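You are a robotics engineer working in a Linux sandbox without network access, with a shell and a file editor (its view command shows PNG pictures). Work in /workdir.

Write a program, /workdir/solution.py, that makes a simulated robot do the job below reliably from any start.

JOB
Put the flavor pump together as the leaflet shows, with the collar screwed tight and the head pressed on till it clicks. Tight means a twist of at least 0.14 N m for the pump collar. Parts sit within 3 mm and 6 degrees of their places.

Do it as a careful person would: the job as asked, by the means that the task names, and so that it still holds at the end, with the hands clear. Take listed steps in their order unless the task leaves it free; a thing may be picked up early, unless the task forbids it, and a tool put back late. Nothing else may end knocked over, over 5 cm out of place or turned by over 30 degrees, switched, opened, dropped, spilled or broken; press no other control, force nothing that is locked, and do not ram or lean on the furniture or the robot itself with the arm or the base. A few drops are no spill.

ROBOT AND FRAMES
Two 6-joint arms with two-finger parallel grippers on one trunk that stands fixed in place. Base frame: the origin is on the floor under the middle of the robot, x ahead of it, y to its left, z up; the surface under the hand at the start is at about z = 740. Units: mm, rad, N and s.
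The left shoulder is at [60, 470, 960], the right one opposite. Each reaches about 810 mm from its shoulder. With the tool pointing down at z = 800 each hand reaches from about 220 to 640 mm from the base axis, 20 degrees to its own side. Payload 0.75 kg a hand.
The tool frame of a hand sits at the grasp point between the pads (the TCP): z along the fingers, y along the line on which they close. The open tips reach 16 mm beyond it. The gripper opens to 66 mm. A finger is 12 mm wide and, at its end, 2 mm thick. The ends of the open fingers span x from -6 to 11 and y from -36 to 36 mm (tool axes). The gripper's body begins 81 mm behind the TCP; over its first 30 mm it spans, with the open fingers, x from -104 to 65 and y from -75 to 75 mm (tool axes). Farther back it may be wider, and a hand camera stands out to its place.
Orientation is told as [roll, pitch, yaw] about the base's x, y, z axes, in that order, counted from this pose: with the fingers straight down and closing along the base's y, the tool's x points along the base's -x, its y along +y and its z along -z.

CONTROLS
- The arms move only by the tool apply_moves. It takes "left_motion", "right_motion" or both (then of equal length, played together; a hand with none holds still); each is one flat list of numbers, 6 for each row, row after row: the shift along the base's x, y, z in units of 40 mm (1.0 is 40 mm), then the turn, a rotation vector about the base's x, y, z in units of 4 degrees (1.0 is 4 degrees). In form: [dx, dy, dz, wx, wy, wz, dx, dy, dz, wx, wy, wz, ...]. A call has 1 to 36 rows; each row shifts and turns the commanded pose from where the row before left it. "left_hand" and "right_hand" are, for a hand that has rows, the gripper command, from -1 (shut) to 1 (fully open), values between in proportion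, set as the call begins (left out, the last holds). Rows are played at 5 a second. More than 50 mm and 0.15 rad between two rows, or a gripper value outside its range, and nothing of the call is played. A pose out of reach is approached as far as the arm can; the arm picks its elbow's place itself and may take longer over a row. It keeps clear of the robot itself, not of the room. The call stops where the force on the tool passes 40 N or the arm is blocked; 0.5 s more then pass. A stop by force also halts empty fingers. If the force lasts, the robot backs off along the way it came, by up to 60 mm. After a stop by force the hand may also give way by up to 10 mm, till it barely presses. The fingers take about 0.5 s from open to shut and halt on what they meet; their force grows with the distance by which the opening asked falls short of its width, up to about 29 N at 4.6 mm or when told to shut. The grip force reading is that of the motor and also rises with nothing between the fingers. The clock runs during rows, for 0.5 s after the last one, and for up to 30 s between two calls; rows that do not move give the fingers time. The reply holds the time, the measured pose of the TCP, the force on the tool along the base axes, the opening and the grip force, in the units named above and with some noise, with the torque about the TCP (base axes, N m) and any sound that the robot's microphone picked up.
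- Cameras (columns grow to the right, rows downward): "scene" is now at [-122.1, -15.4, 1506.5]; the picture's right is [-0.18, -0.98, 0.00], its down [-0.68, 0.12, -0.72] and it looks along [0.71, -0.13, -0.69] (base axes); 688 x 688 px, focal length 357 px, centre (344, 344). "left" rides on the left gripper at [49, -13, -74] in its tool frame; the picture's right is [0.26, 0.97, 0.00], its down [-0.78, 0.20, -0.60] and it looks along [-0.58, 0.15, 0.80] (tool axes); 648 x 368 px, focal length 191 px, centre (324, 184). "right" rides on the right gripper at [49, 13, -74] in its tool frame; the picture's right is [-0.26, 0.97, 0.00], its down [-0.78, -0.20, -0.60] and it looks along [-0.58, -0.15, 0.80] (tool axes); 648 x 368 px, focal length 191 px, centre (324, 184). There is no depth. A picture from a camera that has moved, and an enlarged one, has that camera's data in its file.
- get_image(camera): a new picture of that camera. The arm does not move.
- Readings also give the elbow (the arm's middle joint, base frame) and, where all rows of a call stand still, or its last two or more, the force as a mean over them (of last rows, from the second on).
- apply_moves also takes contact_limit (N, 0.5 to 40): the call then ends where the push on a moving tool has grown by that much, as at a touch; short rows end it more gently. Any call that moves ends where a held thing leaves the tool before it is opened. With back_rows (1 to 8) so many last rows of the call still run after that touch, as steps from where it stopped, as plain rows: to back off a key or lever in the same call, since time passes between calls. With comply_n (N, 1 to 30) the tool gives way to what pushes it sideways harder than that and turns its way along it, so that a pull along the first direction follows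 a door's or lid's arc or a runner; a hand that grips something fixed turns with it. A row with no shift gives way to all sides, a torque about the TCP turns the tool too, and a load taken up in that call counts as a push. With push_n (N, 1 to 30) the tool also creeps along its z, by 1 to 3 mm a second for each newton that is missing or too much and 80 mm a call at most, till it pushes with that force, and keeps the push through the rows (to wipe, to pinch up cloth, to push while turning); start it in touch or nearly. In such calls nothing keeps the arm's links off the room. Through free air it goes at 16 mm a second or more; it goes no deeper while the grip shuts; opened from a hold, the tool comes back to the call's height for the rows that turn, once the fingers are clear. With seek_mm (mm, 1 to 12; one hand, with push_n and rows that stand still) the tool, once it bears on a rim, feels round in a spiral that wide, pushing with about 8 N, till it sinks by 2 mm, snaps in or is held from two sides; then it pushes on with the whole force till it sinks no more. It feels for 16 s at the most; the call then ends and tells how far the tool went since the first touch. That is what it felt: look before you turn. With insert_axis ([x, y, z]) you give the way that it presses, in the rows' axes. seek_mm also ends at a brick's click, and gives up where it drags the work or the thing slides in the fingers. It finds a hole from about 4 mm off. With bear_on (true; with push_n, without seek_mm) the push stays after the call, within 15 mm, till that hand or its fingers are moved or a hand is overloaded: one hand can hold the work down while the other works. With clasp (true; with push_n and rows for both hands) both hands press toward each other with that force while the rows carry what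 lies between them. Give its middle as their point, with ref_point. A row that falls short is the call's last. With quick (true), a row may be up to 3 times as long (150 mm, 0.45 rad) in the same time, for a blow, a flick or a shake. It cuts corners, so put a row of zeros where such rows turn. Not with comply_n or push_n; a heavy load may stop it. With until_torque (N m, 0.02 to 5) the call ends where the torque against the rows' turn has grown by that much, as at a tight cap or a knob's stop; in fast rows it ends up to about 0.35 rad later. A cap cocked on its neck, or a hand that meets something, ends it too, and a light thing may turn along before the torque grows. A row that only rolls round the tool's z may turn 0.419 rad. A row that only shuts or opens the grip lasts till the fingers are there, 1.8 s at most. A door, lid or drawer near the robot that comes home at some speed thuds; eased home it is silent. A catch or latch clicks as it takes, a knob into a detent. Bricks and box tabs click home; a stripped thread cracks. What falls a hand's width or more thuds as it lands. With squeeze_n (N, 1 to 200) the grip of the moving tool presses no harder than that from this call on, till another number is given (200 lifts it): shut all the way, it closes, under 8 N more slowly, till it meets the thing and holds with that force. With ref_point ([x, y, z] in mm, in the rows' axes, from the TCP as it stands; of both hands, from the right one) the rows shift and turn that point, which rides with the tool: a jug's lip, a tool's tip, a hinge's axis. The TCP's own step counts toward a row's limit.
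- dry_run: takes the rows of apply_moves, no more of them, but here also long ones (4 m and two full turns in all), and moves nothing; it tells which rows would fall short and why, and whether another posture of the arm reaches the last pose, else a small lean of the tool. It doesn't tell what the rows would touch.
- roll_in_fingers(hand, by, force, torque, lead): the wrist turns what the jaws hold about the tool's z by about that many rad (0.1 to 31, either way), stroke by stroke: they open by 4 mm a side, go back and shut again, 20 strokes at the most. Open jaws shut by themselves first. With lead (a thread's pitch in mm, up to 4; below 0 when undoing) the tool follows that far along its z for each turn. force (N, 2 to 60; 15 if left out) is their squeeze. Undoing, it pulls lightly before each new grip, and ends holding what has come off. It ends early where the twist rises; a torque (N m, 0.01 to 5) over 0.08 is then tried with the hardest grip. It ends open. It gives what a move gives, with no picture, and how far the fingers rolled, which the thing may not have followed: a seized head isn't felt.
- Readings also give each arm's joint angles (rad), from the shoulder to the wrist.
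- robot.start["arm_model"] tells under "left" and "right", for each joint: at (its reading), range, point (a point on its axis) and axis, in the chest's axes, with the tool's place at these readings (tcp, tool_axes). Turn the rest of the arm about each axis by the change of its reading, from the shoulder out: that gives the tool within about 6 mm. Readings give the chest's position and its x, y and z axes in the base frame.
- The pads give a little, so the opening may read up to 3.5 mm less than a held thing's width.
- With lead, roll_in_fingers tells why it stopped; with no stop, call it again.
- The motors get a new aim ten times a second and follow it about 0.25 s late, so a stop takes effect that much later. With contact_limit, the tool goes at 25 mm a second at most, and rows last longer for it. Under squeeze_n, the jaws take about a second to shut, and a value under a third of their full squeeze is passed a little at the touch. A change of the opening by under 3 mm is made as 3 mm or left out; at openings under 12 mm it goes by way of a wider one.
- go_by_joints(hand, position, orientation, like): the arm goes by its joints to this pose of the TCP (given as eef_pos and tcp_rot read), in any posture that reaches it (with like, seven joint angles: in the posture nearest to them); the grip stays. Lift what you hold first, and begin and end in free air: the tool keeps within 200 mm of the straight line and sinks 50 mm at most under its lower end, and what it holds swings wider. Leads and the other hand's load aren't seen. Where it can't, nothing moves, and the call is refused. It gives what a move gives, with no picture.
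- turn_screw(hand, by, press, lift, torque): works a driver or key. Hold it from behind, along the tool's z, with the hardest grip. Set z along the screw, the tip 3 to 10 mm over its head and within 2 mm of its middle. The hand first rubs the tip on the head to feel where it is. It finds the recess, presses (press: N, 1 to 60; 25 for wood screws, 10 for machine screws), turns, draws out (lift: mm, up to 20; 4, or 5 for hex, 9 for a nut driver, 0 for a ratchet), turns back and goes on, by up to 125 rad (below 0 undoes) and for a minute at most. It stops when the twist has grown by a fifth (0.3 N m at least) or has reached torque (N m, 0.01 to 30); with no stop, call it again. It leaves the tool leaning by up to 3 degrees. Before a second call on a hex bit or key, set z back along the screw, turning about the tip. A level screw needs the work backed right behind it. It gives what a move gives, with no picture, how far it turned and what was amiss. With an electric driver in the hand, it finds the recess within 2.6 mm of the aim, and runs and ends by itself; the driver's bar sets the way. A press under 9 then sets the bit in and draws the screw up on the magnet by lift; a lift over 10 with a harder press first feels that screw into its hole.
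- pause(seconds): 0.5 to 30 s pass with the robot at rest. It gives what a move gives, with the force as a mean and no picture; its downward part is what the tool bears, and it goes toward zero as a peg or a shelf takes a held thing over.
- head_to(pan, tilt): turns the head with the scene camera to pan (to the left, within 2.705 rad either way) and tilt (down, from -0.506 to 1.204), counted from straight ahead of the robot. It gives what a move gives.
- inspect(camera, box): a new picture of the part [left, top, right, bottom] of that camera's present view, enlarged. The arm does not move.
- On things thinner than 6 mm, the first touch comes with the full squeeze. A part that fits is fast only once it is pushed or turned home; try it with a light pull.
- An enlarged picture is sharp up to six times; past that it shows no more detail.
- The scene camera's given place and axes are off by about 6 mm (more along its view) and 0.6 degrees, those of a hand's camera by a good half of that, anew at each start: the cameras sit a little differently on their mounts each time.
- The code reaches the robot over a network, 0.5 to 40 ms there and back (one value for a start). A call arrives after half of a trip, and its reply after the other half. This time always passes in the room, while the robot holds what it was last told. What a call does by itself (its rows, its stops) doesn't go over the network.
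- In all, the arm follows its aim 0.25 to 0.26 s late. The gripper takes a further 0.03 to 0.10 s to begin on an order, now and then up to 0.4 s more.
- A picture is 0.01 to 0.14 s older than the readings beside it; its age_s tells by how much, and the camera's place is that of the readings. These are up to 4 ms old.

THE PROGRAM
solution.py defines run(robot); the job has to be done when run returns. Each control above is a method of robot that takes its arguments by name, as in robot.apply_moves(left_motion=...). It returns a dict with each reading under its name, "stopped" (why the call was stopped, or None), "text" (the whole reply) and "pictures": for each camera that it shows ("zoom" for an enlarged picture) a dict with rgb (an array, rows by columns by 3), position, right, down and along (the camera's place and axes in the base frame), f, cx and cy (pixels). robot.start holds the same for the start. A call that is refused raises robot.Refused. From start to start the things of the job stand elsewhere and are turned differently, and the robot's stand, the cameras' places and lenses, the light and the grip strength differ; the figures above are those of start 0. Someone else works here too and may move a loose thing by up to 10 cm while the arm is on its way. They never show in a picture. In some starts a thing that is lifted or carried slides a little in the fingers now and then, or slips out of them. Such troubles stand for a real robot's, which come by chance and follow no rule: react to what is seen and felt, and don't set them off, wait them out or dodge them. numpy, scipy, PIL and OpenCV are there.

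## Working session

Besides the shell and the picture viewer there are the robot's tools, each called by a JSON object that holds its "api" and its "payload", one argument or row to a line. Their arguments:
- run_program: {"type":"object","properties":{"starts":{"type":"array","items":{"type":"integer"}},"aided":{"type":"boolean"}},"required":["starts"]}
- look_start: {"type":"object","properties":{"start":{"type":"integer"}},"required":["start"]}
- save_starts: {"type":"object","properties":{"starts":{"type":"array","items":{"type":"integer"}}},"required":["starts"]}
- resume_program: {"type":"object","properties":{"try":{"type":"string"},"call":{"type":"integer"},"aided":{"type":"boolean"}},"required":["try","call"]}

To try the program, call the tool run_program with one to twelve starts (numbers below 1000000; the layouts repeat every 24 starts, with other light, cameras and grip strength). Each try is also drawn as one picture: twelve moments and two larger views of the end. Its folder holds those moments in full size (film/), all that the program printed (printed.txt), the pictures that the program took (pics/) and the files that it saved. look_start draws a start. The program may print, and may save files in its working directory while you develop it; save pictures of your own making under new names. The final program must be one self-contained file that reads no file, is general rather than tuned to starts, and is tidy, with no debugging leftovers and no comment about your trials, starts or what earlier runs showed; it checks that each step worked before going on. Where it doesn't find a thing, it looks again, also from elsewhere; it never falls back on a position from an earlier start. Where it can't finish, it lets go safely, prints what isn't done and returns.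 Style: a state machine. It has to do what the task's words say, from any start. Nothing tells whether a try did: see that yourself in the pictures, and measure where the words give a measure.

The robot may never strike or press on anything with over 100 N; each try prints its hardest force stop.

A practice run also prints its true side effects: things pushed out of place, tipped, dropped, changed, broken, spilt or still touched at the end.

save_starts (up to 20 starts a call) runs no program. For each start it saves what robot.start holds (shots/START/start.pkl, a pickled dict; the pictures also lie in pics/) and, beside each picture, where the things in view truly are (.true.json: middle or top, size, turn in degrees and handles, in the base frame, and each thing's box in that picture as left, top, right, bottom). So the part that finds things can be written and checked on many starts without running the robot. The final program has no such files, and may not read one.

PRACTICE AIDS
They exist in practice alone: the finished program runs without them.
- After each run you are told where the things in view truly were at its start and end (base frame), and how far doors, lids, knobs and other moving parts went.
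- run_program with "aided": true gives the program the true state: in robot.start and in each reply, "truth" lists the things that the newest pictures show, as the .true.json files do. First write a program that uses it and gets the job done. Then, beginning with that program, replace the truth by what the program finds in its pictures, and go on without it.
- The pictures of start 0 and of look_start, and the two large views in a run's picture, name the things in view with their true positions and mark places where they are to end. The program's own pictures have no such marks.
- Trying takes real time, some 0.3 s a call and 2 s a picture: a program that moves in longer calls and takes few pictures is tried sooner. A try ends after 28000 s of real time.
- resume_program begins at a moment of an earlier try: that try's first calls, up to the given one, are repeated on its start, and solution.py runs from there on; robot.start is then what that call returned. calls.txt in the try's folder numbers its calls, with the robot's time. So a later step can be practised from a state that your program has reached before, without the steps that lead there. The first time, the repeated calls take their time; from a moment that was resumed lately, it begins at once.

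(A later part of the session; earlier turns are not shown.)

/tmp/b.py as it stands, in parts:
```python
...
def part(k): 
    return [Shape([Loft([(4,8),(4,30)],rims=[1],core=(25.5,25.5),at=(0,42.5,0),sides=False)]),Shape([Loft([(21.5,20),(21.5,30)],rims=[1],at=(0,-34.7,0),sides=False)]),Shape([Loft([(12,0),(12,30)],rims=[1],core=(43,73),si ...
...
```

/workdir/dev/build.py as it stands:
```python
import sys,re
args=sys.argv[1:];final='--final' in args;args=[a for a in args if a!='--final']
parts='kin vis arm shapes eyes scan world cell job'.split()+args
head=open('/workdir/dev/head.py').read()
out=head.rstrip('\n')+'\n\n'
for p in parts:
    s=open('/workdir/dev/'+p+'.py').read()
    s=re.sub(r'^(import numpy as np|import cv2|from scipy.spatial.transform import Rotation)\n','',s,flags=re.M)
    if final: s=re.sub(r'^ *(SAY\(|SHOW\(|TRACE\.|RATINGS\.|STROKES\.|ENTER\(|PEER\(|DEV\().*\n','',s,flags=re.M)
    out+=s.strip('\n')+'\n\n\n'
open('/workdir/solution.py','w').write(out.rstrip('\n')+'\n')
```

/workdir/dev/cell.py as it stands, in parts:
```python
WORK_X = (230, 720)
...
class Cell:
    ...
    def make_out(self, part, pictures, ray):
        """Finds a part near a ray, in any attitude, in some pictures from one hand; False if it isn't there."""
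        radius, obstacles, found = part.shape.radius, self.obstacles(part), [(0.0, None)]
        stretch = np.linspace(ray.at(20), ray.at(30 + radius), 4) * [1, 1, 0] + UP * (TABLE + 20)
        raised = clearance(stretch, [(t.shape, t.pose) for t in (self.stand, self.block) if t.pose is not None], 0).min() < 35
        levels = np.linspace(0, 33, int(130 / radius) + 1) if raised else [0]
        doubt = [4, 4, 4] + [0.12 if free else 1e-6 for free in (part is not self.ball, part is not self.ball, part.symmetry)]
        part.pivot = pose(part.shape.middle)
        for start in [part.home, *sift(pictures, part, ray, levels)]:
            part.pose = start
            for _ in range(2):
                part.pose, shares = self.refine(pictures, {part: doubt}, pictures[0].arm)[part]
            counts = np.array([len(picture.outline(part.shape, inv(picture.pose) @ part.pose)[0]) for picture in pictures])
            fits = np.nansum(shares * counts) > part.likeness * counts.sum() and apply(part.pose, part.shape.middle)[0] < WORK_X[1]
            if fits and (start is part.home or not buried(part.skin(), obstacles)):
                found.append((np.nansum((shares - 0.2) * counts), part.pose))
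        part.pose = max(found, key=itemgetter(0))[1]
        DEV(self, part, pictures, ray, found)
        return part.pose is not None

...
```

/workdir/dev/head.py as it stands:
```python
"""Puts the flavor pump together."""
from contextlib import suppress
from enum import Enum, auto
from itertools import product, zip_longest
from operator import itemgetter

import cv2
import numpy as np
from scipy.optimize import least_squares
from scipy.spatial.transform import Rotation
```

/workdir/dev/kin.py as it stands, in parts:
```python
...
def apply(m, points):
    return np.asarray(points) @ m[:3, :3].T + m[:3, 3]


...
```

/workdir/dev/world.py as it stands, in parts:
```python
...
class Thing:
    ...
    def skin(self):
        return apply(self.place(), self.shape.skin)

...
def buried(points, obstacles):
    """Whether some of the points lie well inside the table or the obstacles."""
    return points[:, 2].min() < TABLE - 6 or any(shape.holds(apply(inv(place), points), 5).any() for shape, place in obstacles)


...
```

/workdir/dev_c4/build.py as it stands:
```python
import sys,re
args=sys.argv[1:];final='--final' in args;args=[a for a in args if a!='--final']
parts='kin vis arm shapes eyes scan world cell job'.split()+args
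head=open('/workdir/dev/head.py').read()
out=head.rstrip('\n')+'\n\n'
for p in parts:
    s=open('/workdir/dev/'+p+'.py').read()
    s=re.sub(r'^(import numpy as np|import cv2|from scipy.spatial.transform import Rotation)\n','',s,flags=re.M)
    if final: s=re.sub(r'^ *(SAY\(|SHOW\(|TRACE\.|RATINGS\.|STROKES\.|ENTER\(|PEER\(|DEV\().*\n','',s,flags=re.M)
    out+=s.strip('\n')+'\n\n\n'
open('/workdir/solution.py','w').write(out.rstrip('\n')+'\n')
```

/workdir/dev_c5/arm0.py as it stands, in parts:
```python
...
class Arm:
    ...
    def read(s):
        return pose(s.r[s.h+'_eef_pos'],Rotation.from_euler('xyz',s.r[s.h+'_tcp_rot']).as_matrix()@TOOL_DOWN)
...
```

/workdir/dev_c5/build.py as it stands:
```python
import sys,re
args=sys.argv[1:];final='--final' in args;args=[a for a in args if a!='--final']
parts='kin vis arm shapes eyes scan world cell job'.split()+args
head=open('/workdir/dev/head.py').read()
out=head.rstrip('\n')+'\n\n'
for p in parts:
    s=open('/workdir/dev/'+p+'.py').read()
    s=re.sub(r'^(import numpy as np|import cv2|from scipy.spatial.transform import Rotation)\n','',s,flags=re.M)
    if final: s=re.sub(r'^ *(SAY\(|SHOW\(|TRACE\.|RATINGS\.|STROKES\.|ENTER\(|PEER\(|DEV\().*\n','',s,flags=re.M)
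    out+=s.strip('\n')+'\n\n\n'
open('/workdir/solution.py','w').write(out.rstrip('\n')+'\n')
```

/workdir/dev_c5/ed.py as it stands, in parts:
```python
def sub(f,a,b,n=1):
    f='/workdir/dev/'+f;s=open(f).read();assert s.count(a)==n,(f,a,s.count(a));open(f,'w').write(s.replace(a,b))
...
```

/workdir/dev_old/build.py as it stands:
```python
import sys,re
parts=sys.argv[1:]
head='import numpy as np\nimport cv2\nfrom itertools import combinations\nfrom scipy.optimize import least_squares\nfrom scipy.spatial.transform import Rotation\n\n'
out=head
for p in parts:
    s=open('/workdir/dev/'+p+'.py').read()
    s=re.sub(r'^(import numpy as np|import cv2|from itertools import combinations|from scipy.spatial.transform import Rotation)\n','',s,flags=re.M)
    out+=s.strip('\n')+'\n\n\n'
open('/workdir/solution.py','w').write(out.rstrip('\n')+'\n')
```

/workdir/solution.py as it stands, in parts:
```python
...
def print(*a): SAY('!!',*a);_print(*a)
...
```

```bash
cd /workdir/dev; cat t_loc.py; cat ed.py; cat mock.py; ls /workdir/runs | tr '\n' ' '; df -h /workdir | tail -1; free -m
```

```text
exec(open('/workdir/dev/t_cal.py').read())
def DEV(c,part,pics,point,found):
    f=sorted(found[1:],key=lambda f:-f[0]);seen=[]
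    for m,p in f:
        k=(int(m),int(np.degrees(np.arccos(min(p[2,2],1)))),int(np.degrees(np.arctan2(p[1,2],p[0,2]))),int(np.degrees(np.arctan2(p[2,1],-p[2,0]))%90))
        if not any(abs(k[1]-s[1])+abs(k[2]-s[2])*(k[1]>8)<10 for s in seen): seen.append(k)
    print('  ',None if part.pose is None else apply(part.pose,part.shape.middle).round(),seen[:4])
if __name__=='__main__':
  rng=np.random.default_rng(0);ims=[]
  for name in sys.argv[1:]:
   for s in (48,49,50,52,55,57):
    L=loadlog(f'027_start{s}')['log'];c=cellof(f'027_start{s}');t=next(t for t in c.things if t.name==name)
    es=[e for e in L if e['tag']=='close' and e['name']==name]
    if len(es)<2: continue
    pics=[topic(e) for e in es];u=es[-1]['truth'][NAMES[name]];m=np.array(u['centre']);t.home=on_table(300,300,0)
    for p in pics: p.arm=c.arms[0];p.tools={c.arms[0]:p.pose}
    print(s,name,m,u['tilt'],end='');c.make_out(t,pics,Ray(m+rng.uniform(-15,15,3)));print('      ',None if t.pose is None else c.refine(pics,{t:[1e-3]*6},c.arms[0])[t][1])
def sub(f,a,b,n=1):
    f='/workdir/dev/'+f;s=open(f).read();assert s.count(a)==n,(f,a,s.count(a));open(f,'w').write(s.replace(a,b))
def swap(f,first,until,new):
    """replace from the text first up to (not including) the text until"""
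    f='/workdir/dev/'+f;s=open(f).read();assert s.count(first)==1,(f,first,s.count(first));i=s.index(first);j=len(s) if until is None else s.index(until,i+1);open(f,'w').write(s[:i]+new+s[j:])
exec(open('/workdir/dev/dbg.py').read())
class R:
    class Refused(Exception): pass
OUT=[];W=dict(q2=9,q4=9,room=99)
def _anchor(s):
    s.way=np.zeros(6)
    if not hasattr(s,'q'): s.q=np.delete(s.reading('joint angles'),2);s.g=66
Arm.anchor=_anchor;Arm.joints=lambda s:s.q.copy();Arm.gap=lambda s:s.g;Arm.park=Arm.relax=lambda s:None
def _follow(s,path,speed=1,**k):
    for q in path:
        if q[2]<W['q2']: W['q2'],W['w2']=q[2],W['state']
        if q[4]<W['q4']: W['q4'],W['w4']=q[4],W['state']
    s.q=path[-1];return True
Arm.follow=_follow
def _settle(s,goal,*a,**k): s.slide(goal);return 0.0
Arm.settle=Arm.sink=_settle;Arm.bear_down=lambda *a:True;Arm.push=lambda s:0
def _grip(s,gap,**k):
    s.g=gap if gap else (45 if W['state'].startswith('SCREW') else W['width'])-2
    s.link.readings[s.side+'_torque']=[0,0,0.5 if W['n']>4 else 0];W['n']+=W['state'].startswith('SCREW');return s.g
Arm.grip=_grip
_take=Cell.take
def _tk(c,part,plan): W['width']=plan.grip.width;return _take(c,part,plan)
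Cell.take=_tk
Cell.shoot=lambda *a:None
Cell.refine=lambda s,pics,spreads,lead,g=():{t:(t.pose,np.ones(len(pics))) for t in spreads}
Cell.survey=lambda s,*a:s.rest(*s.arms) or [];Cell.calibrate=lambda s:None
def SAY(*a):
    if a[0]=='  plan': OUT.append('%s %s%.0f/%.0f%s'%(W['job'].step.part.name.split()[-1][:3],a[1][0].upper(),a[2],a[3],'*' if len(a[5]) else ''))
    if a[0]=='  swing': OUT.append('sw %s%.0f/%.0f/%.0f'%(a[1][0].upper(),a[2],a[3],a[4][0]-a[4][1]))
def ENTER(job,state): W['state']=state.name+' '+(job.step.part.name if job.steps else '')
def _inb(c,part):
    for arm in sorted(c.arms, key=lambda a: np.linalg.norm(a.kin.shoulder - c.barrel.pose[:3, 3])):
        c.rest(c.other(arm))
        if c.peer(arm,apply(c.barrel.pose,UP*110)): return True
    OUT.append('nopeer');return True
Cell.in_barrel=_inb
_w=Cell.watch
def _watch(*a):
    ok=_w(*a)
    if not ok: OUT.append('nowatch')
    return ok
Cell.watch=_watch
_p=print
def print(*a):
    if 'put together' not in a[0]: OUT.append('<%s: %s>'%(W['state'],a[0][:60]))
def mk(k):
    r=R();r.start=pickle.load(open(f'/workdir/shots/{k}/start.pkl','rb'));job=Job(r);c=job.cell;T={}
    for f in glob.glob(f'/workdir/shots/{k}/pics/*.true.json'):
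        j=json.load(open(f));j=j if isinstance(j,list) else j['things'];T.update({t['name']:t for t in j})
    for t in c.things[:7]:
        if NAMES[t.name] in T:
            u=T[NAMES[t.name]];c.note(t,on_table(*u['centre'][:2],np.radians(u['yaw']))@pose([0,32.3*(t is c.head),0]))
        else: c.note(t,on_table(*dict(collar=(540,230),cup=(420,130),jar=(620,170),head=(400,-200)).get(t.name,(400,-100)),0));OUT.append('?'+t.name)
    return job
if __name__=='__main__':
  MOST_SETBACKS=1
  for k in [int(a) for a in sys.argv[1:]]:
    OUT.clear();W.update(q2=9,q4=9,n=0,state='');job=W['job']=mk(k);t0=time.time();job.run()
    _p(k,' | '.join(OUT),'q2 %.2f %s q4 %.2f %s'%(W['q2'],W['w2'],W['q4'],W['w4']),'%.0fs'%(time.time()-t0))
002_start0 004_start0 005_start0 006_start0 006_start1 006_start6 007_start0 008_start0 008_start1 009_start0 010_start0 011_start0 012_start1 013_start0 014_start0 015_start0 016_start0 017_start0 017_start1 018_start0 019_start0 020_start0 021_start0 022_start0 023_start0 024_start11 024_start12 024_start29 024_start3 024_start33 024_start7 025_start1 025_start2 025_start7 026_start24 026_start27 026_start28 026_start29 026_start30 026_start31 026_start32 026_start33 026_start34 026_start35 026_start36 026_start37 027_start48 027_start49 027_start50 027_start52 027_start55 027_start57 028_start72 028_start73 028_start74 028_start75 028_start76 028_start77 028_start78 028_start79 028_start80 028_start81 028_start82 028_start83 029_start100 029_start101 029_start102 029_start103 029_start105 029_start107 029_start96 029_start97 029_start98 029_start99 030_start120 030_start121 030_start122 030_start123 030_start124 030_start125 030_start126 030_start127 031_start0 /dev/vda        252G  6.8G   75G   9% /
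               total        used        free      shared  buff/cache   available
Mem:            3984         352        3369          13         498        3632
Swap:              0           0           0
```

```bash
cd /workdir/dev; cat vis.py kin.py
```

```text
import cv2


def unit(vectors):
    return vectors / np.maximum(np.linalg.norm(vectors, axis=-1, keepdims=True), 1e-9)


def nudge(x):
    """Small rigid motion: three shifts and a rotation vector."""
    return pose(x[:3], turn(x[3:6]))


class Loft:
    """Body swept along z. Its section is a core rectangle grown by the profile's radius."""

    def __init__(self, profile, rims=(), core=(0, 0), at=(0, 0, 0), axes=None, sides=True):
        self.profile = np.array(profile, float)
        self.rims = [self.profile[i] for i in rims]
        self.core = np.array(core, float)
        self.frame = pose(at, axes)
        self.sides = sides

    def holds(self, points, margin):
        p = apply(inv(self.frame), points)
        radius, z = self.profile.T
        out = np.maximum(np.abs(p[..., :2]) - self.core, 0)
        return ((p[..., 2] > z[0] + margin) & (p[..., 2] < z[-1] - margin)
                & (np.hypot(out[..., 0], out[..., 1]) < np.interp(p[..., 2], z, radius) - margin))

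    def distance(self, points):
        p = apply(inv(self.frame), points)
        radius, z = self.profile.T
        out = np.maximum(np.abs(p[..., :2]) - self.core, 0)
        beside = np.hypot(out[..., 0], out[..., 1]) - np.interp(p[..., 2], z, radius)
        beyond = np.maximum(z[0] - p[..., 2], p[..., 2] - z[-1])
        return np.hypot(np.maximum(beside, 0), np.maximum(beyond, 0)) + np.minimum(np.maximum(beside, beyond), 0)

    def skin(self, step):
        radius, z = self.profile.T
        levels = np.linspace(z[0], z[-1], int((z[-1] - z[0]) / step) + 2)
        return apply(self.frame, np.vstack([self.rim(np.interp(h, z, radius), h, step)[0] for h in levels]))

    def rim(self, radius, z, step):
        count = 4 * int(np.ceil(max(np.pi * radius / 2 / step, 2)))
        a = (np.arange(count) + 0.5) * 2 * np.pi / count
        out = np.column_stack([np.cos(a), np.sin(a)])
        points, normals = [out * radius + np.sign(out) * self.core], [out]
        for k in (0, 1):
            count = int(2 * self.core[1 - k] / step)
            run = ((np.arange(count) + 0.5) / max(count, 1) * 2 - 1) * self.core[1 - k]
            for s in (-1, 1):
                out = np.tile(np.eye(2)[k] * s, (count, 1))
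                points.append(out * (self.core[k] + radius) + np.outer(run, np.eye(2)[1 - k]))
                normals.append(out)
        points, normals = np.vstack(points), np.vstack(normals)
        return (np.column_stack([points, np.full(len(points), z)]),
                np.column_stack([-normals[:, 1], normals[:, 0], np.zeros(len(points))]))

    def flanks(self, eye, step):
        for (r0, z0), (r1, z1) in zip(self.profile[:-1], self.profile[1:]):
            count = int(np.hypot(r1 - r0, z1 - z0) / step + 0.5)
            if z1 - z0 < 0.2 or not count:
                continue
            t = (np.arange(count) + 0.5) / count
            for corner in {(sx * self.core[0], sy * self.core[1]) for sx in (-1, 1) for sy in (-1, 1)}:
                d = eye[:2] - corner
                cosine = (r0 + (r1 - r0) / (z1 - z0) * (eye[2] - z0)) / max(np.hypot(*d), 1e-6)
                for s in (-1, 1) if abs(cosine) < 1 else ():
                    a = np.arctan2(d[1], d[0]) + s * np.arccos(cosine)
                    out = np.array([np.cos(a), np.sin(a)])
                    if (out * corner >= 0).all():
                        way = np.append(out * (r1 - r0), z1 - z0)
                        yield (np.append(corner + out * r0, z0) + np.outer(t, way),
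                               np.tile(way / np.linalg.norm(way), (count, 1)))

    def edges(self, eye, step):
        found = [self.rim(r, z, step) for r, z in self.rims]
        if self.sides:
            found += self.flanks(apply(inv(self.frame), eye), step)
        return [(apply(self.frame, p), t @ self.frame[:3, :3].T) for p, t in found]


class Sphere(Loft):
    def __init__(self, radius):
        a = np.linspace(0, np.pi, 9)
        super().__init__(np.column_stack([np.sin(a), 1 - np.cos(a)]) * radius)
        self.radius = radius

    def edges(self, eye, step):
        way = eye - UP * self.radius
        axes = np.linalg.svd(way[None])[2][[1, 2, 0]].T
        points, tangents = self.rim(self.radius * (1 + 0.5 * self.radius ** 2 / (way @ way)), 0, step)
        return [(points @ axes.T + UP * self.radius, tangents @ axes.T)]


class Shape:
    """Solids less hollows. A clear shape hides nothing else, and its linings show through it."""

    def __init__(self, solids, hollows=(), clear=False, linings=()):
        self.solids, self.hollows, self.clear, self.linings = solids, hollows, clear, linings
        self.skin = np.vstack([solid.skin(8) for solid in solids])
        self.middle = (self.skin.min(0) + self.skin.max(0)) / 2
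        self.radius = np.linalg.norm(self.skin - self.middle, axis=1).max()
        spots = np.random.default_rng(0).uniform(self.skin.min(0), self.skin.max(0), (2000, 3))
        self.inside = spots[self.distance(spots) < -2][:20]

    def distance(self, points):
        return np.min([solid.distance(points) for solid in self.solids], axis=0)

    def holds(self, points, margin=0.0):
        inside = np.any([s.holds(points, margin) for s in self.solids], axis=0)
        for hollow in self.hollows:
            inside &= ~hollow.holds(points, -margin - 0.01)
        return inside

    def hides(self, points, eye, margin=0.25):
        ways = eye - points
        lengths = np.linalg.norm(ways, axis=1)[:, None]
        steps = np.minimum(np.cumsum(np.linspace(0.7, 6.0, 70)), lengths) / lengths
        return self.holds(points[:, None] + steps[..., None] * ways[:, None], margin).any(1)

    def edges(self, eye, step):
        found = [e for loft in [*self.solids, *self.hollows] for e in loft.edges(eye, step)]
        points, tangents = np.vstack([p for p, _ in found]), np.vstack([t for _, t in found])
        seen = ~self.hides(points, eye)
        found = [(points[seen], tangents[seen]), *(e for loft in self.linings for e in loft.edges(eye, step))]
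        return np.vstack([p for p, _ in found]), np.vstack([t for _, t in found])


class Picture:
    def __init__(self, data):
        self.rgb = data["rgb"]
        self.f, self.centre = data["f"], np.array([data["cx"], data["cy"]]) - 0.5
        u, _, vt = np.linalg.svd(np.array([data["right"], data["down"], data["along"]]).T)
        self.pose = pose(data["position"], u @ vt)
        self.size = np.array(self.rgb.shape[1::-1])
        self.blocked = np.zeros(self.rgb.shape[:2], np.uint8)
        r, g, b = np.moveaxis(np.log(self.rgb.astype(np.float32) + 25), 2, 0)
        self.tone = cv2.GaussianBlur(np.dstack([(r + g + b) / 3, r - g, g - b]), (0, 0), 0.8)
        self.maps = {}

    def pixels(self, points):
        """Pixels of points given in the camera's frame."""
        return self.centre + self.f * points[..., :2] / np.maximum(points[..., 2:], 1.0)

    def hull(self, points):
        return cv2.convexHull(np.clip(self.pixels(points), -3e4, 3e4).astype(np.int32))

    def sample(self, pixels):
        pixels = pixels.astype(np.float32)
        return cv2.remap(self.tone, pixels[..., 0], pixels[..., 1], cv2.INTER_LINEAR, borderMode=cv2.BORDER_REPLICATE)

    def contour(self, shape, frame, spacing=6.0):
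        """Edge points of a shape at frame in the camera, with their pixels and normals."""
        eye = inv(frame)[:3, 3]
        points, tangents = shape.edges(eye, spacing * max(np.linalg.norm(eye), 60) / self.f)
        seen = apply(frame, points)
        pixels = self.pixels(seen)
        run = self.pixels(apply(frame, points + 0.05 * tangents)) - pixels
        keep = (seen[:, 2] > 15) & (np.linalg.norm(run, axis=1) * seen[:, 2] > 0.01 * self.f)
        return points[keep], pixels[keep], unit(run[keep]) @ [[0, 1], [-1, 0]]

    def outline(self, shape, frame, screens=()):
        """The part of the contour that is in the picture and that neither mask nor screens hide."""
        points, pixels, normals = self.contour(shape, frame)
        seen = apply(frame, points)
        keep = (pixels > 3).all(1) & (pixels < self.size - 4).all(1)
        index = np.round(pixels[keep]).astype(int)
        keep[keep] = self.blocked[index[:, 1], index[:, 0]] == 0
        for screen, place in screens:
            middle, ways = apply(place, screen.middle), unit(seen)
            near = keep & (np.linalg.norm(middle - ways * (ways @ middle)[:, None], axis=1) < screen.radius)
            if near.any():
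                keep[near] = ~screen.hides(apply(inv(place), seen[near]), inv(place)[:3, 3])
        return points[keep], pixels[keep], normals[keep]

    def steps_across(self, pixels, normals, reach):
        """Edges on each point's normal: their offsets and their weights from 0 to 1."""
        offsets = np.arange(-reach - 2, reach + 3, dtype=float)
        line = pixels[:, None] + offsets[:, None] * normals[:, None]
        along = normals @ [[0, 1], [-1, 0]]
        strips = [self.sample(line + k * along[:, None]) for k in (-2.5, -1.2, 0, 1.2, 2.5)]
        profile = np.mean(strips, axis=0)
        across = np.linalg.norm(profile[:, 2:] - profile[:, :-2], axis=2) / 2
        askew = np.linalg.norm(strips[4] - strips[0], axis=2)[:, 2:-2] / 5
        low, mid, high = across[:, :-2], across[:, 1:-1], across[:, 2:]
        peak = (mid > low) & (mid >= high)
        shift = np.where(peak, 0.5 * (low - high) / np.minimum(low - 2 * mid + high, -1e-9), 0)
        return offsets[2:-2] + shift, peak * mid ** 2 / (mid ** 2 + 0.012 ** 2 + 8 * askew ** 2)

    def edge_maps(self, blur):
        """How much each pixel looks like an edge, from 0 to 255, for twelve directions of the normal."""
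        if blur in self.maps:
            return self.maps[blur]
        tone = cv2.GaussianBlur(self.tone, (0, 0), 0.6 * blur)
        gx, gy = (cv2.Sobel(tone, cv2.CV_32F, *d) / 8 for d in ((1, 0), (0, 1)))
        xx, xy, yy = (gx * gx).sum(2), (gx * gy).sum(2), (gy * gy).sum(2)
        maps = self.maps[blur] = []
        for a in np.arange(12) * np.pi / 12:
            c, s = np.float32(np.cos(a)), np.float32(np.sin(a))
            across = c * c * xx + 2 * c * s * xy + s * s * yy
            m = across / (across + 10 * (xx + yy - across) + (0.008 / blur) ** 2)
            maps.append(cv2.convertScaleAbs(cv2.GaussianBlur(m, (0, 0), 0.7 * blur), alpha=255))
        return maps


def directions(normals):
    return np.round(np.arctan2(normals[:, 1], normals[:, 0]) * 12 / np.pi).astype(int) % 12


def sweep(picture, outlines, reach, blur=1.5):
    """Slides outlines over a picture: (score, index of the outline, shift) of each, best first."""
    maps = [np.pad(m, reach + 1, constant_values=25) for m in picture.edge_maps(blur)]
    found, n = [], 2 * reach + 1
    for index, (pixels, normals) in enumerate(outlines):
        if len(pixels) < 8:
            continue
        total = np.zeros((n, n), np.float32)
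        for (u, v), k in zip(np.round(pixels).astype(int) + 1, directions(normals)):
            total += maps[k][v:v + n, u:u + n]
        v, u = np.unravel_index(total.argmax(), total.shape)
        found.append((total[v, u] / (255 * len(pixels)), index, np.array([u - reach, v - reach], float)))
    return sorted(found, key=lambda f: -f[0])


def linearise(sightings, spread, z):
    """For each sighting: its picture, outline and how the outline's pixels move with z."""
    moved = [sightings((z + 1e-3 * e) * spread) for e in np.eye(len(z))]
    for k, (picture, shape, frame, *screens) in enumerate(sightings(z * spread)):
        points, pixels, normals = picture.outline(shape, frame, *screens)
        slopes = np.stack([picture.pixels(apply(m[k][2], points)) - pixels for m in moved], axis=2) / 1e-3
        scale = picture.f / max(apply(frame, points)[:, 2].mean(), 20) if len(points) else 1.0
        yield picture, pixels, normals, slopes, scale


def catch(sightings, spread, start):
    """A better start for fit: each outline is slid over its picture as far as the prior allows."""
    seen = []
    for picture, pixels, normals, slopes, scale in linearise(sightings, spread, start / spread):
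        if len(pixels) >= 12:
            slope = slopes.mean(0)
            reach = int(np.clip(2.5 * np.linalg.norm(slope, axis=1).max(), 3, 110))
            _, _, shift = sweep(picture, [(pixels, normals)], reach, float(np.clip(np.round(0.4 * scale), 1, 4)))[0]
            seen.append((slope / (0.5 * scale + 1), shift / (0.5 * scale + 1)))
    z, weights = np.zeros(len(spread)), np.ones(len(seen))
    for _ in range(5 if seen else 0):
        info = np.eye(len(z)) + sum(w * s.T @ s for w, (s, _) in zip(weights, seen))
        z = np.linalg.solve(info, sum(w * s.T @ d for w, (s, d) in zip(weights, seen)))
        weights = [1 / (1 + np.sum((s @ z - d) ** 2) / 2) for s, d in seen]
    return start + z * spread


def fit(sightings, spread, start=None, widths=(5, 3, 2, 1.2, 0.8)):
    """Moves outlines onto the pictures' edges.

    sightings(x) lists (picture, shape, frame in the camera, screens if any) for parameters x, whose
    prior is a zero-mean Gaussian of the given spread. Returns x, its information matrix and, for each
    sighting, the share of its outline that found an edge (NaN where too little of it is in view).
    """
    spread = np.asarray(spread, float)
    z = np.zeros(len(spread)) if start is None else start / spread
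    for width in widths:
        blocks = [(np.einsum("ik,ikj->ij", normals, slopes), *picture.steps_across(pixels, normals, int(3 * width + 2)))
                  if len(pixels) >= 8 else None
                  for picture, pixels, normals, slopes, _ in linearise(sightings, spread, z)]
        step = np.zeros(len(z))
        for _ in range(6):
            info, pull, shares = np.eye(len(z)), -z.copy(), []
            for block in blocks:
                if block is None:
                    shares.append(np.nan)
                    continue
                slopes, offsets, weights = block
                near = weights * np.exp(-0.5 * ((offsets - (slopes @ step)[:, None]) / width) ** 2)
                shares.append(near.max(1).mean())
                near = near / (near.sum(1, keepdims=True) + 0.15) / (4 * width ** 2)
                info += (slopes.T * near.sum(1)) @ slopes
                pull += slopes.T @ (near * offsets).sum(1)
            step = np.linalg.solve(info, pull)
        z = z + step
    return z * spread, info / np.outer(spread, spread), np.array(shares)


class Fingers:
    """The straight edges by which the fingers show in their own hand's camera."""

    LINES = [((3.6, 0.1, 16.3), (-1.0, -0.1, 15.9), 4),
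             ((-2.7, 0.1, 14.0), (-22.5, 5.65, -40.3), 24),
             ((7.05, 1.94, 17.3), (13.8, 15.0, -14.4), 20)]
    HULLS = [[(5, 0, 17), (-2.5, 0, 16.5), (5, 2, 17), (-26, 6, -47), (-22, 24, -47), (17, 6, -37), (17, 23, -37)],
             [(x, y, z) for x, z in ((16, -36), (22, -41), (26, -50), (22, -58), (17, -70), (-29, -57), (-26, -47))
              for y in (6.5, 28.5)]]

    def __init__(self, gap):
        self.gap = gap

    def spread(self, points):
        points = np.asarray(points, float) + [0, self.gap / 2, 0]
        return points, points * [1, -1, 1]

    def edges(self, eye, step):
        runs = [p for a, b, count in self.LINES for p in self.spread(np.linspace(a, b, count))]
        return np.vstack(runs), np.vstack([np.gradient(p, axis=0) / np.linalg.norm(p[1] - p[0]) for p in runs])

    def block(self, picture, frame, margin=1.2):
        border = int(2 * margin * picture.f / np.linalg.norm(frame[:3, 3]) + 1)
        for hull in (picture.hull(apply(frame, points)) for corners in self.HULLS for points in self.spread(corners)):
            cv2.fillConvexPoly(picture.blocked, hull, 1)
            cv2.polylines(picture.blocked, [hull], True, 1, border)
import numpy as np
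from scipy.spatial.transform import Rotation

UP = np.array([0.0, 0.0, 1.0])
TOOL_DOWN = np.diag([-1.0, 1.0, -1.0])


def turn(vector):
    return Rotation.from_rotvec(vector).as_matrix()


def turn_of(matrix):
    return Rotation.from_matrix(matrix).as_rotvec()


def about(axis, angle):
    c, s = np.cos(angle), np.sin(angle)
    i, j = (axis + 1) % 3, (axis + 2) % 3
    m = np.eye(3)
    m[i, i], m[i, j], m[j, i], m[j, j] = c, -s, s, c
    return m


def pose(point, axes=None):
    m = np.eye(4)
    m[:3, 3] = point
    if axes is not None:
        m[:3, :3] = axes
    return m


def inv(m):
    return pose(-m[:3, :3].T @ m[:3, 3], m[:3, :3].T)


def shifted(m, shift):
    return pose(m[:3, 3] + shift, m[:3, :3])


def between(a, b):
    """Shift and rotation vector, in base axes, that take pose a to pose b."""
    return np.append(b[:3, 3] - a[:3, 3], turn_of(b[:3, :3] @ a[:3, :3].T))


def alike(a, b, shift, angle):
    return (np.abs(between(a, b)) < np.repeat([shift, angle], 3)).all()


def spun(angle):
    return pose(np.zeros(3), about(2, angle))


def yaw_of(m):
    return np.arctan2(m[1, 0] - m[0, 1], m[0, 0] + m[1, 1])


def upright(m):
    return pose(m[:3, 3], about(2, yaw_of(m)))


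def apply(m, points):
    return np.asarray(points) @ m[:3, :3].T + m[:3, 3]


def wrap(angle, period=2 * np.pi):
    return (angle + period / 2) % period - period / 2


def tool_axes(yaw, tilt):
    """Fingers leaning from straight down by tilt towards the heading yaw, closing level."""
    return about(2, yaw) @ about(1, -tilt) @ TOOL_DOWN


class Kinematics:
    """Waist, shoulder, elbow and a ball wrist; joint angles as read, without the unused third."""

    def __init__(self, model, chest):
        points, at = np.array(model["point"]), model["at"]
        self.shoulder = points[1] + chest
        self.upper = np.linalg.norm(points[3] - points[1])
        self.fore = np.linalg.norm(points[5] - points[3])
        self.hand = np.linalg.norm(model["tcp"] - points[5])
        self.crook = np.arccos((points[3] - points[1])[2] / self.upper) - at[1]
        self.side = np.sign(model["axis"][0][2])
        self.limits = np.delete(np.array(model["range"]), 2, axis=0)

    def chain(self, q):
        """Tool pose, and a point on and the direction of each joint's axis."""
        s = self.side
        waist = about(2, s * q[0])
        elbow = self.shoulder + waist @ about(1, q[1] + self.crook) @ UP * self.upper
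        fore = waist @ about(1, q[1] + q[2])
        wrist = elbow + fore[:, 2] * self.fore
        rolled = fore @ about(2, s * q[3])
        axes = rolled @ about(1, q[4]) @ about(2, s * q[5])
        points = np.array([self.shoulder, self.shoulder, elbow, wrist, wrist, wrist])
        lines = np.array([s * UP, waist[:, 1], waist[:, 1], s * fore[:, 2], rolled[:, 1], s * axes[:, 2]])
        return pose(wrist + axes[:, 2] * self.hand, axes), points, lines

    def forward(self, q):
        return self.chain(q)[0]

    def inverse(self, tool):
        """Joint angles for a tool pose, with the elbow up and the wrist bent forward, or None."""
        s = self.side
        d = tool[:3, 3] - tool[:3, 2] * self.hand - self.shoulder
        span = np.linalg.norm(d)
        bend = (span ** 2 - self.upper ** 2 - self.fore ** 2) / (2 * self.upper * self.fore)
        if abs(bend) >= 1:
            return None
        bend = np.arccos(bend)
        heading = np.arctan2(d[1], d[0])
        lean = np.arccos(d[2] / span) - np.arctan2(self.fore * np.sin(bend), self.upper + self.fore * np.cos(bend))
        m = (about(2, heading) @ about(1, lean + bend)).T @ tool[:3, :3]
        pitch = np.arccos(np.clip(m[2, 2], -1, 1))
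        a, b = np.arctan2(m[1, 2], m[0, 2]), np.arctan2(m[2, 1], -m[2, 0])
        return np.array([s * heading, lean - self.crook, bend + self.crook, s * a, pitch, s * b])
```

```bash
cd /workdir/dev; python3 - <<'E'
exec(open('ed.py').read())
sub('cell.py','''            fits = np.nansum(shares * counts) > part.likeness * counts.sum() and apply(part.pose, part.shape.middle)[0] < WORK_X[1]
            if fits and (start is part.home or not buried(part.skin(), obstacles)):
''','''            fits = np.nansum(shares * counts) > min(part.likeness + 0.085, 0.5) * counts.sum()
            if fits and part.skin()[:, 0].mean() < WORK_X[1] and (start is part.home or not buried(part.skin(), obstacles)):
''')
E
(time python3 t_loc.py spring barrel ball) 2>&1 | tail -60
```

```text
48 spring [ 637. -235.  781.] 0   [ 661. -246.  761.] [(27, 33, 176, 3)]
       [0.38 0.32]
49 spring [ 434. -164.  759.] 0   [ 434. -160.  757.] [(92, 0, -168, 78), (44, 26, -115, 85), (43, 11, -112, 83), (42, 14, -167, 77)]
       [0.52 0.49]
50 spring [ 459. -250.  749.] 90   [ 462. -251.  743.] [(58, 87, -153, 0), (26, 73, -146, 1)]
       [0.22 0.4 ]
52 spring [ 600. -261.  793.] 0   [ 614. -259.  767.] [(31, 43, -168, 89), (28, 28, -176, 86), (28, 1, -143, 53), (26, 59, -135, 89)]
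       [0.34 0.31]
55 spring [ 590. -264.  781.] 0   [ 630. -263.  761.] [(35, 44, 169, 0), (32, 77, 114, 88), (29, 0, 115, 64), (24, 43, 149, 88)]
       [0.35 0.41]
57 spring [ 486. -213.  749.] 90   [ 490. -204.  745.] [(58, 88, -135, 0), (31, 74, -130, 1)]
       [0.29 0.46]
48 barrel [ 593. -199.  801.] 0   [ 589. -204.  804.] [(136, 0, 171, 8)]
       [0.67 0.65]
49 barrel [ 442. -276.  754.] 86   [ 443. -275.  756.] [(134, 86, -46, 84)]
       [0.64 0.63]
50 barrel [ 598. -150.  795.] 0   [ 599. -156.  796.] [(110, 0, -8, 8)]
       [0.64 0.63]
52 barrel [ 635. -109.  754.] 86   [ 638. -105.  754.] [(112, 85, 74, 3)]
       [0.63 0.6 ]
55 barrel [ 581. -213.  801.] 3   [ 587. -209.  803.] [(121, 2, 43, 46)]
       [0.61 0.6 ]
57 barrel [ 643. -148.  754.] 86   [ 642. -140.  755.] [(115, 86, 2, 89)]
       [0.61 0.6 ]
48 ball [ 641. -218.  746.] 9   None []
       None
49 ball [ 641. -307.  780.] 6   None []
       None
52 ball [ 572. -368.  776.] 15   None []
       None
55 ball [ 641. -529.  746.] 150   [ 649. -524.  747.] [(37, 0, 156, 23)]
       [0.66 0.68]
57 ball [ 594. -328.  780.] 7   None []
       None

real	0m46.066s
user	0m45.577s
sys	0m0.453s
```

```bash
cd /workdir/dev; (python3 mock.py 0 1 2 3 4 5 6 > /tmp/mock_a.txt 2>&1 &) ; python3 mock.py 7 8 9 10 11 12 13 > /tmp/mock_b.txt 2>&1; sleep 15; cat /tmp/mock_a.txt /tmp/mock_b.txt
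```

```text
0 jar L6/50 | bar R8/55 | bal R7/25 | spr R6/50 | plu R6/50 | col L10/50 | sw L10/50/40 | rin L9/45 | cup L2/30 | hea R8/50 q2 0.70 INSERT collar q4 0.31 SCREW collar 9s
1 jar L8/50 | bar R4/40 | bal R5/30 | spr R3/35 | plu R2/35 | col L0/15* | col R5/40 | sw R5/35/60 | rin R4/35 | cup L2/35 | hea R4/40 q2 0.93 INSERT jar q4 0.36 INSERT jar 17s
2 jar L13/55 | bar R5/40 | bal R4/15 | spr R3/40 | plu R2/40 | col L0/20* | col R6/40 | sw R6/40/50 | rin R4/40 | cup R2/30 | hea R4/40 q2 0.83 INSERT jar q4 0.28 INSERT jar 15s
3 jar L13/60 | bar R5/40 | bal R3/10 | spr R3/40 | plu R2/40 | col L0/20* | col R5/40 | sw R6/40/60 | rin R4/40 | cup L3/35 | hea R4/45 q2 0.90 INSERT jar q4 0.30 INSERT jar 17s
4 jar L3/40 | bar R6/45 | bal R4/10 | spr R5/45 | plu R4/45 | col L7/45 | sw L7/45/50 | rin R5/45 | cup L3/40 | hea R6/50 q2 0.81 INSERT barrel q4 0.36 SCREW collar 9s
5 jar L8/50 | bar R5/45 | bal R3/10 | spr R4/40 | plu R3/40 | col L0/15* | col R6/45 | sw R7/40/50 | rin R5/40 | cup L7/45 | hea R5/45 q2 0.90 INSERT cup q4 0.40 INSERT jar 17s
6 jar L7/50 | bar R4/40 | bal R3/10 | spr R3/40 | plu R2/35 | col L13/50 | sw R6/40/60 | rin R4/40 | cup R1/25 | hea R4/40 q2 0.68 INSERT collar q4 0.35 CHECK cup 10s
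7 jar L5/50 | bar R5/40 | bal R4/20 | spr R3/40 | plu R2/40 | col L10/50 | sw R6/40/60 | rin R4/40 | cup R2/30 | hea R4/40 q2 0.74 INSERT collar q4 0.38 INSERT collar 10s
8 jar L7/50 | bar R5/40 | bal R5/20 | spr R4/40 | plu R3/40 | col L12/50 | sw R6/40/60 | rin R5/40 | cup L2/30 | hea R5/45 q2 0.70 INSERT collar q4 0.38 INSERT collar 9s
9 jar R5/45 | bar R7/55 | bal R5/10 | spr R6/45 | plu R5/50 | col L2/30* | col R10/50 | sw R10/50/60 | rin R7/45 | cup R1/30 | hea R12/50 q2 0.65 INSERT head q4 0.28 SCREW collar 15s
10 ?drying block | jar L7/55 | bar R5/35 | bal R5/25 | spr R3/35 | plu R2/35 | col L9/50 | sw R5/35/60 | rin R3/35 | cup L2/30 | hea R4/35 q2 0.82 INSERT collar q4 0.35 INSERT cup 12s
11 jar L13/60 | bar R8/50 | bal R7/25 | spr R6/50 | plu R6/50 | col L3/35* | col R10/50 | sw R10/50/50 | rin R9/45 | cup L9/50 | hea R8/50 q2 0.77 INSERT barrel q4 0.30 SCREW collar 15s
12 jar L9/55 | bar R4/35 | bal R4/25 | spr R2/35 | plu R1/35 | col L0/15* | col R5/35 | sw R5/35/60 | rin R3/30 | cup L4/40 | hea R3/35 q2 0.92 INSERT jar q4 0.37 INSERT jar 16s
13 jar L7/50 | bar R4/40 | bal R3/10 | spr R3/35 | plu R2/35 | col L0/10* | col R5/40 | sw R6/40/60 | rin R4/35 | cup L2/35 | hea R3/40 q2 0.91 CALIBRATE jar q4 0.36 INSERT cup 18s
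```

```bash
cd /workdir/dev
python3 build.py --final; python3 -m pyflakes ../solution.py 2>&1 | head; python3 -c "
import ast;s=open('/workdir/solution.py').read();ast.parse(s);L=s.split('\n');print(len(L),max(map(len,L)),sum(len(l)>120 for l in L))"; python3 build.py xdev
```

```text
python3.13: No module named pyflakes
1974 145 47
```

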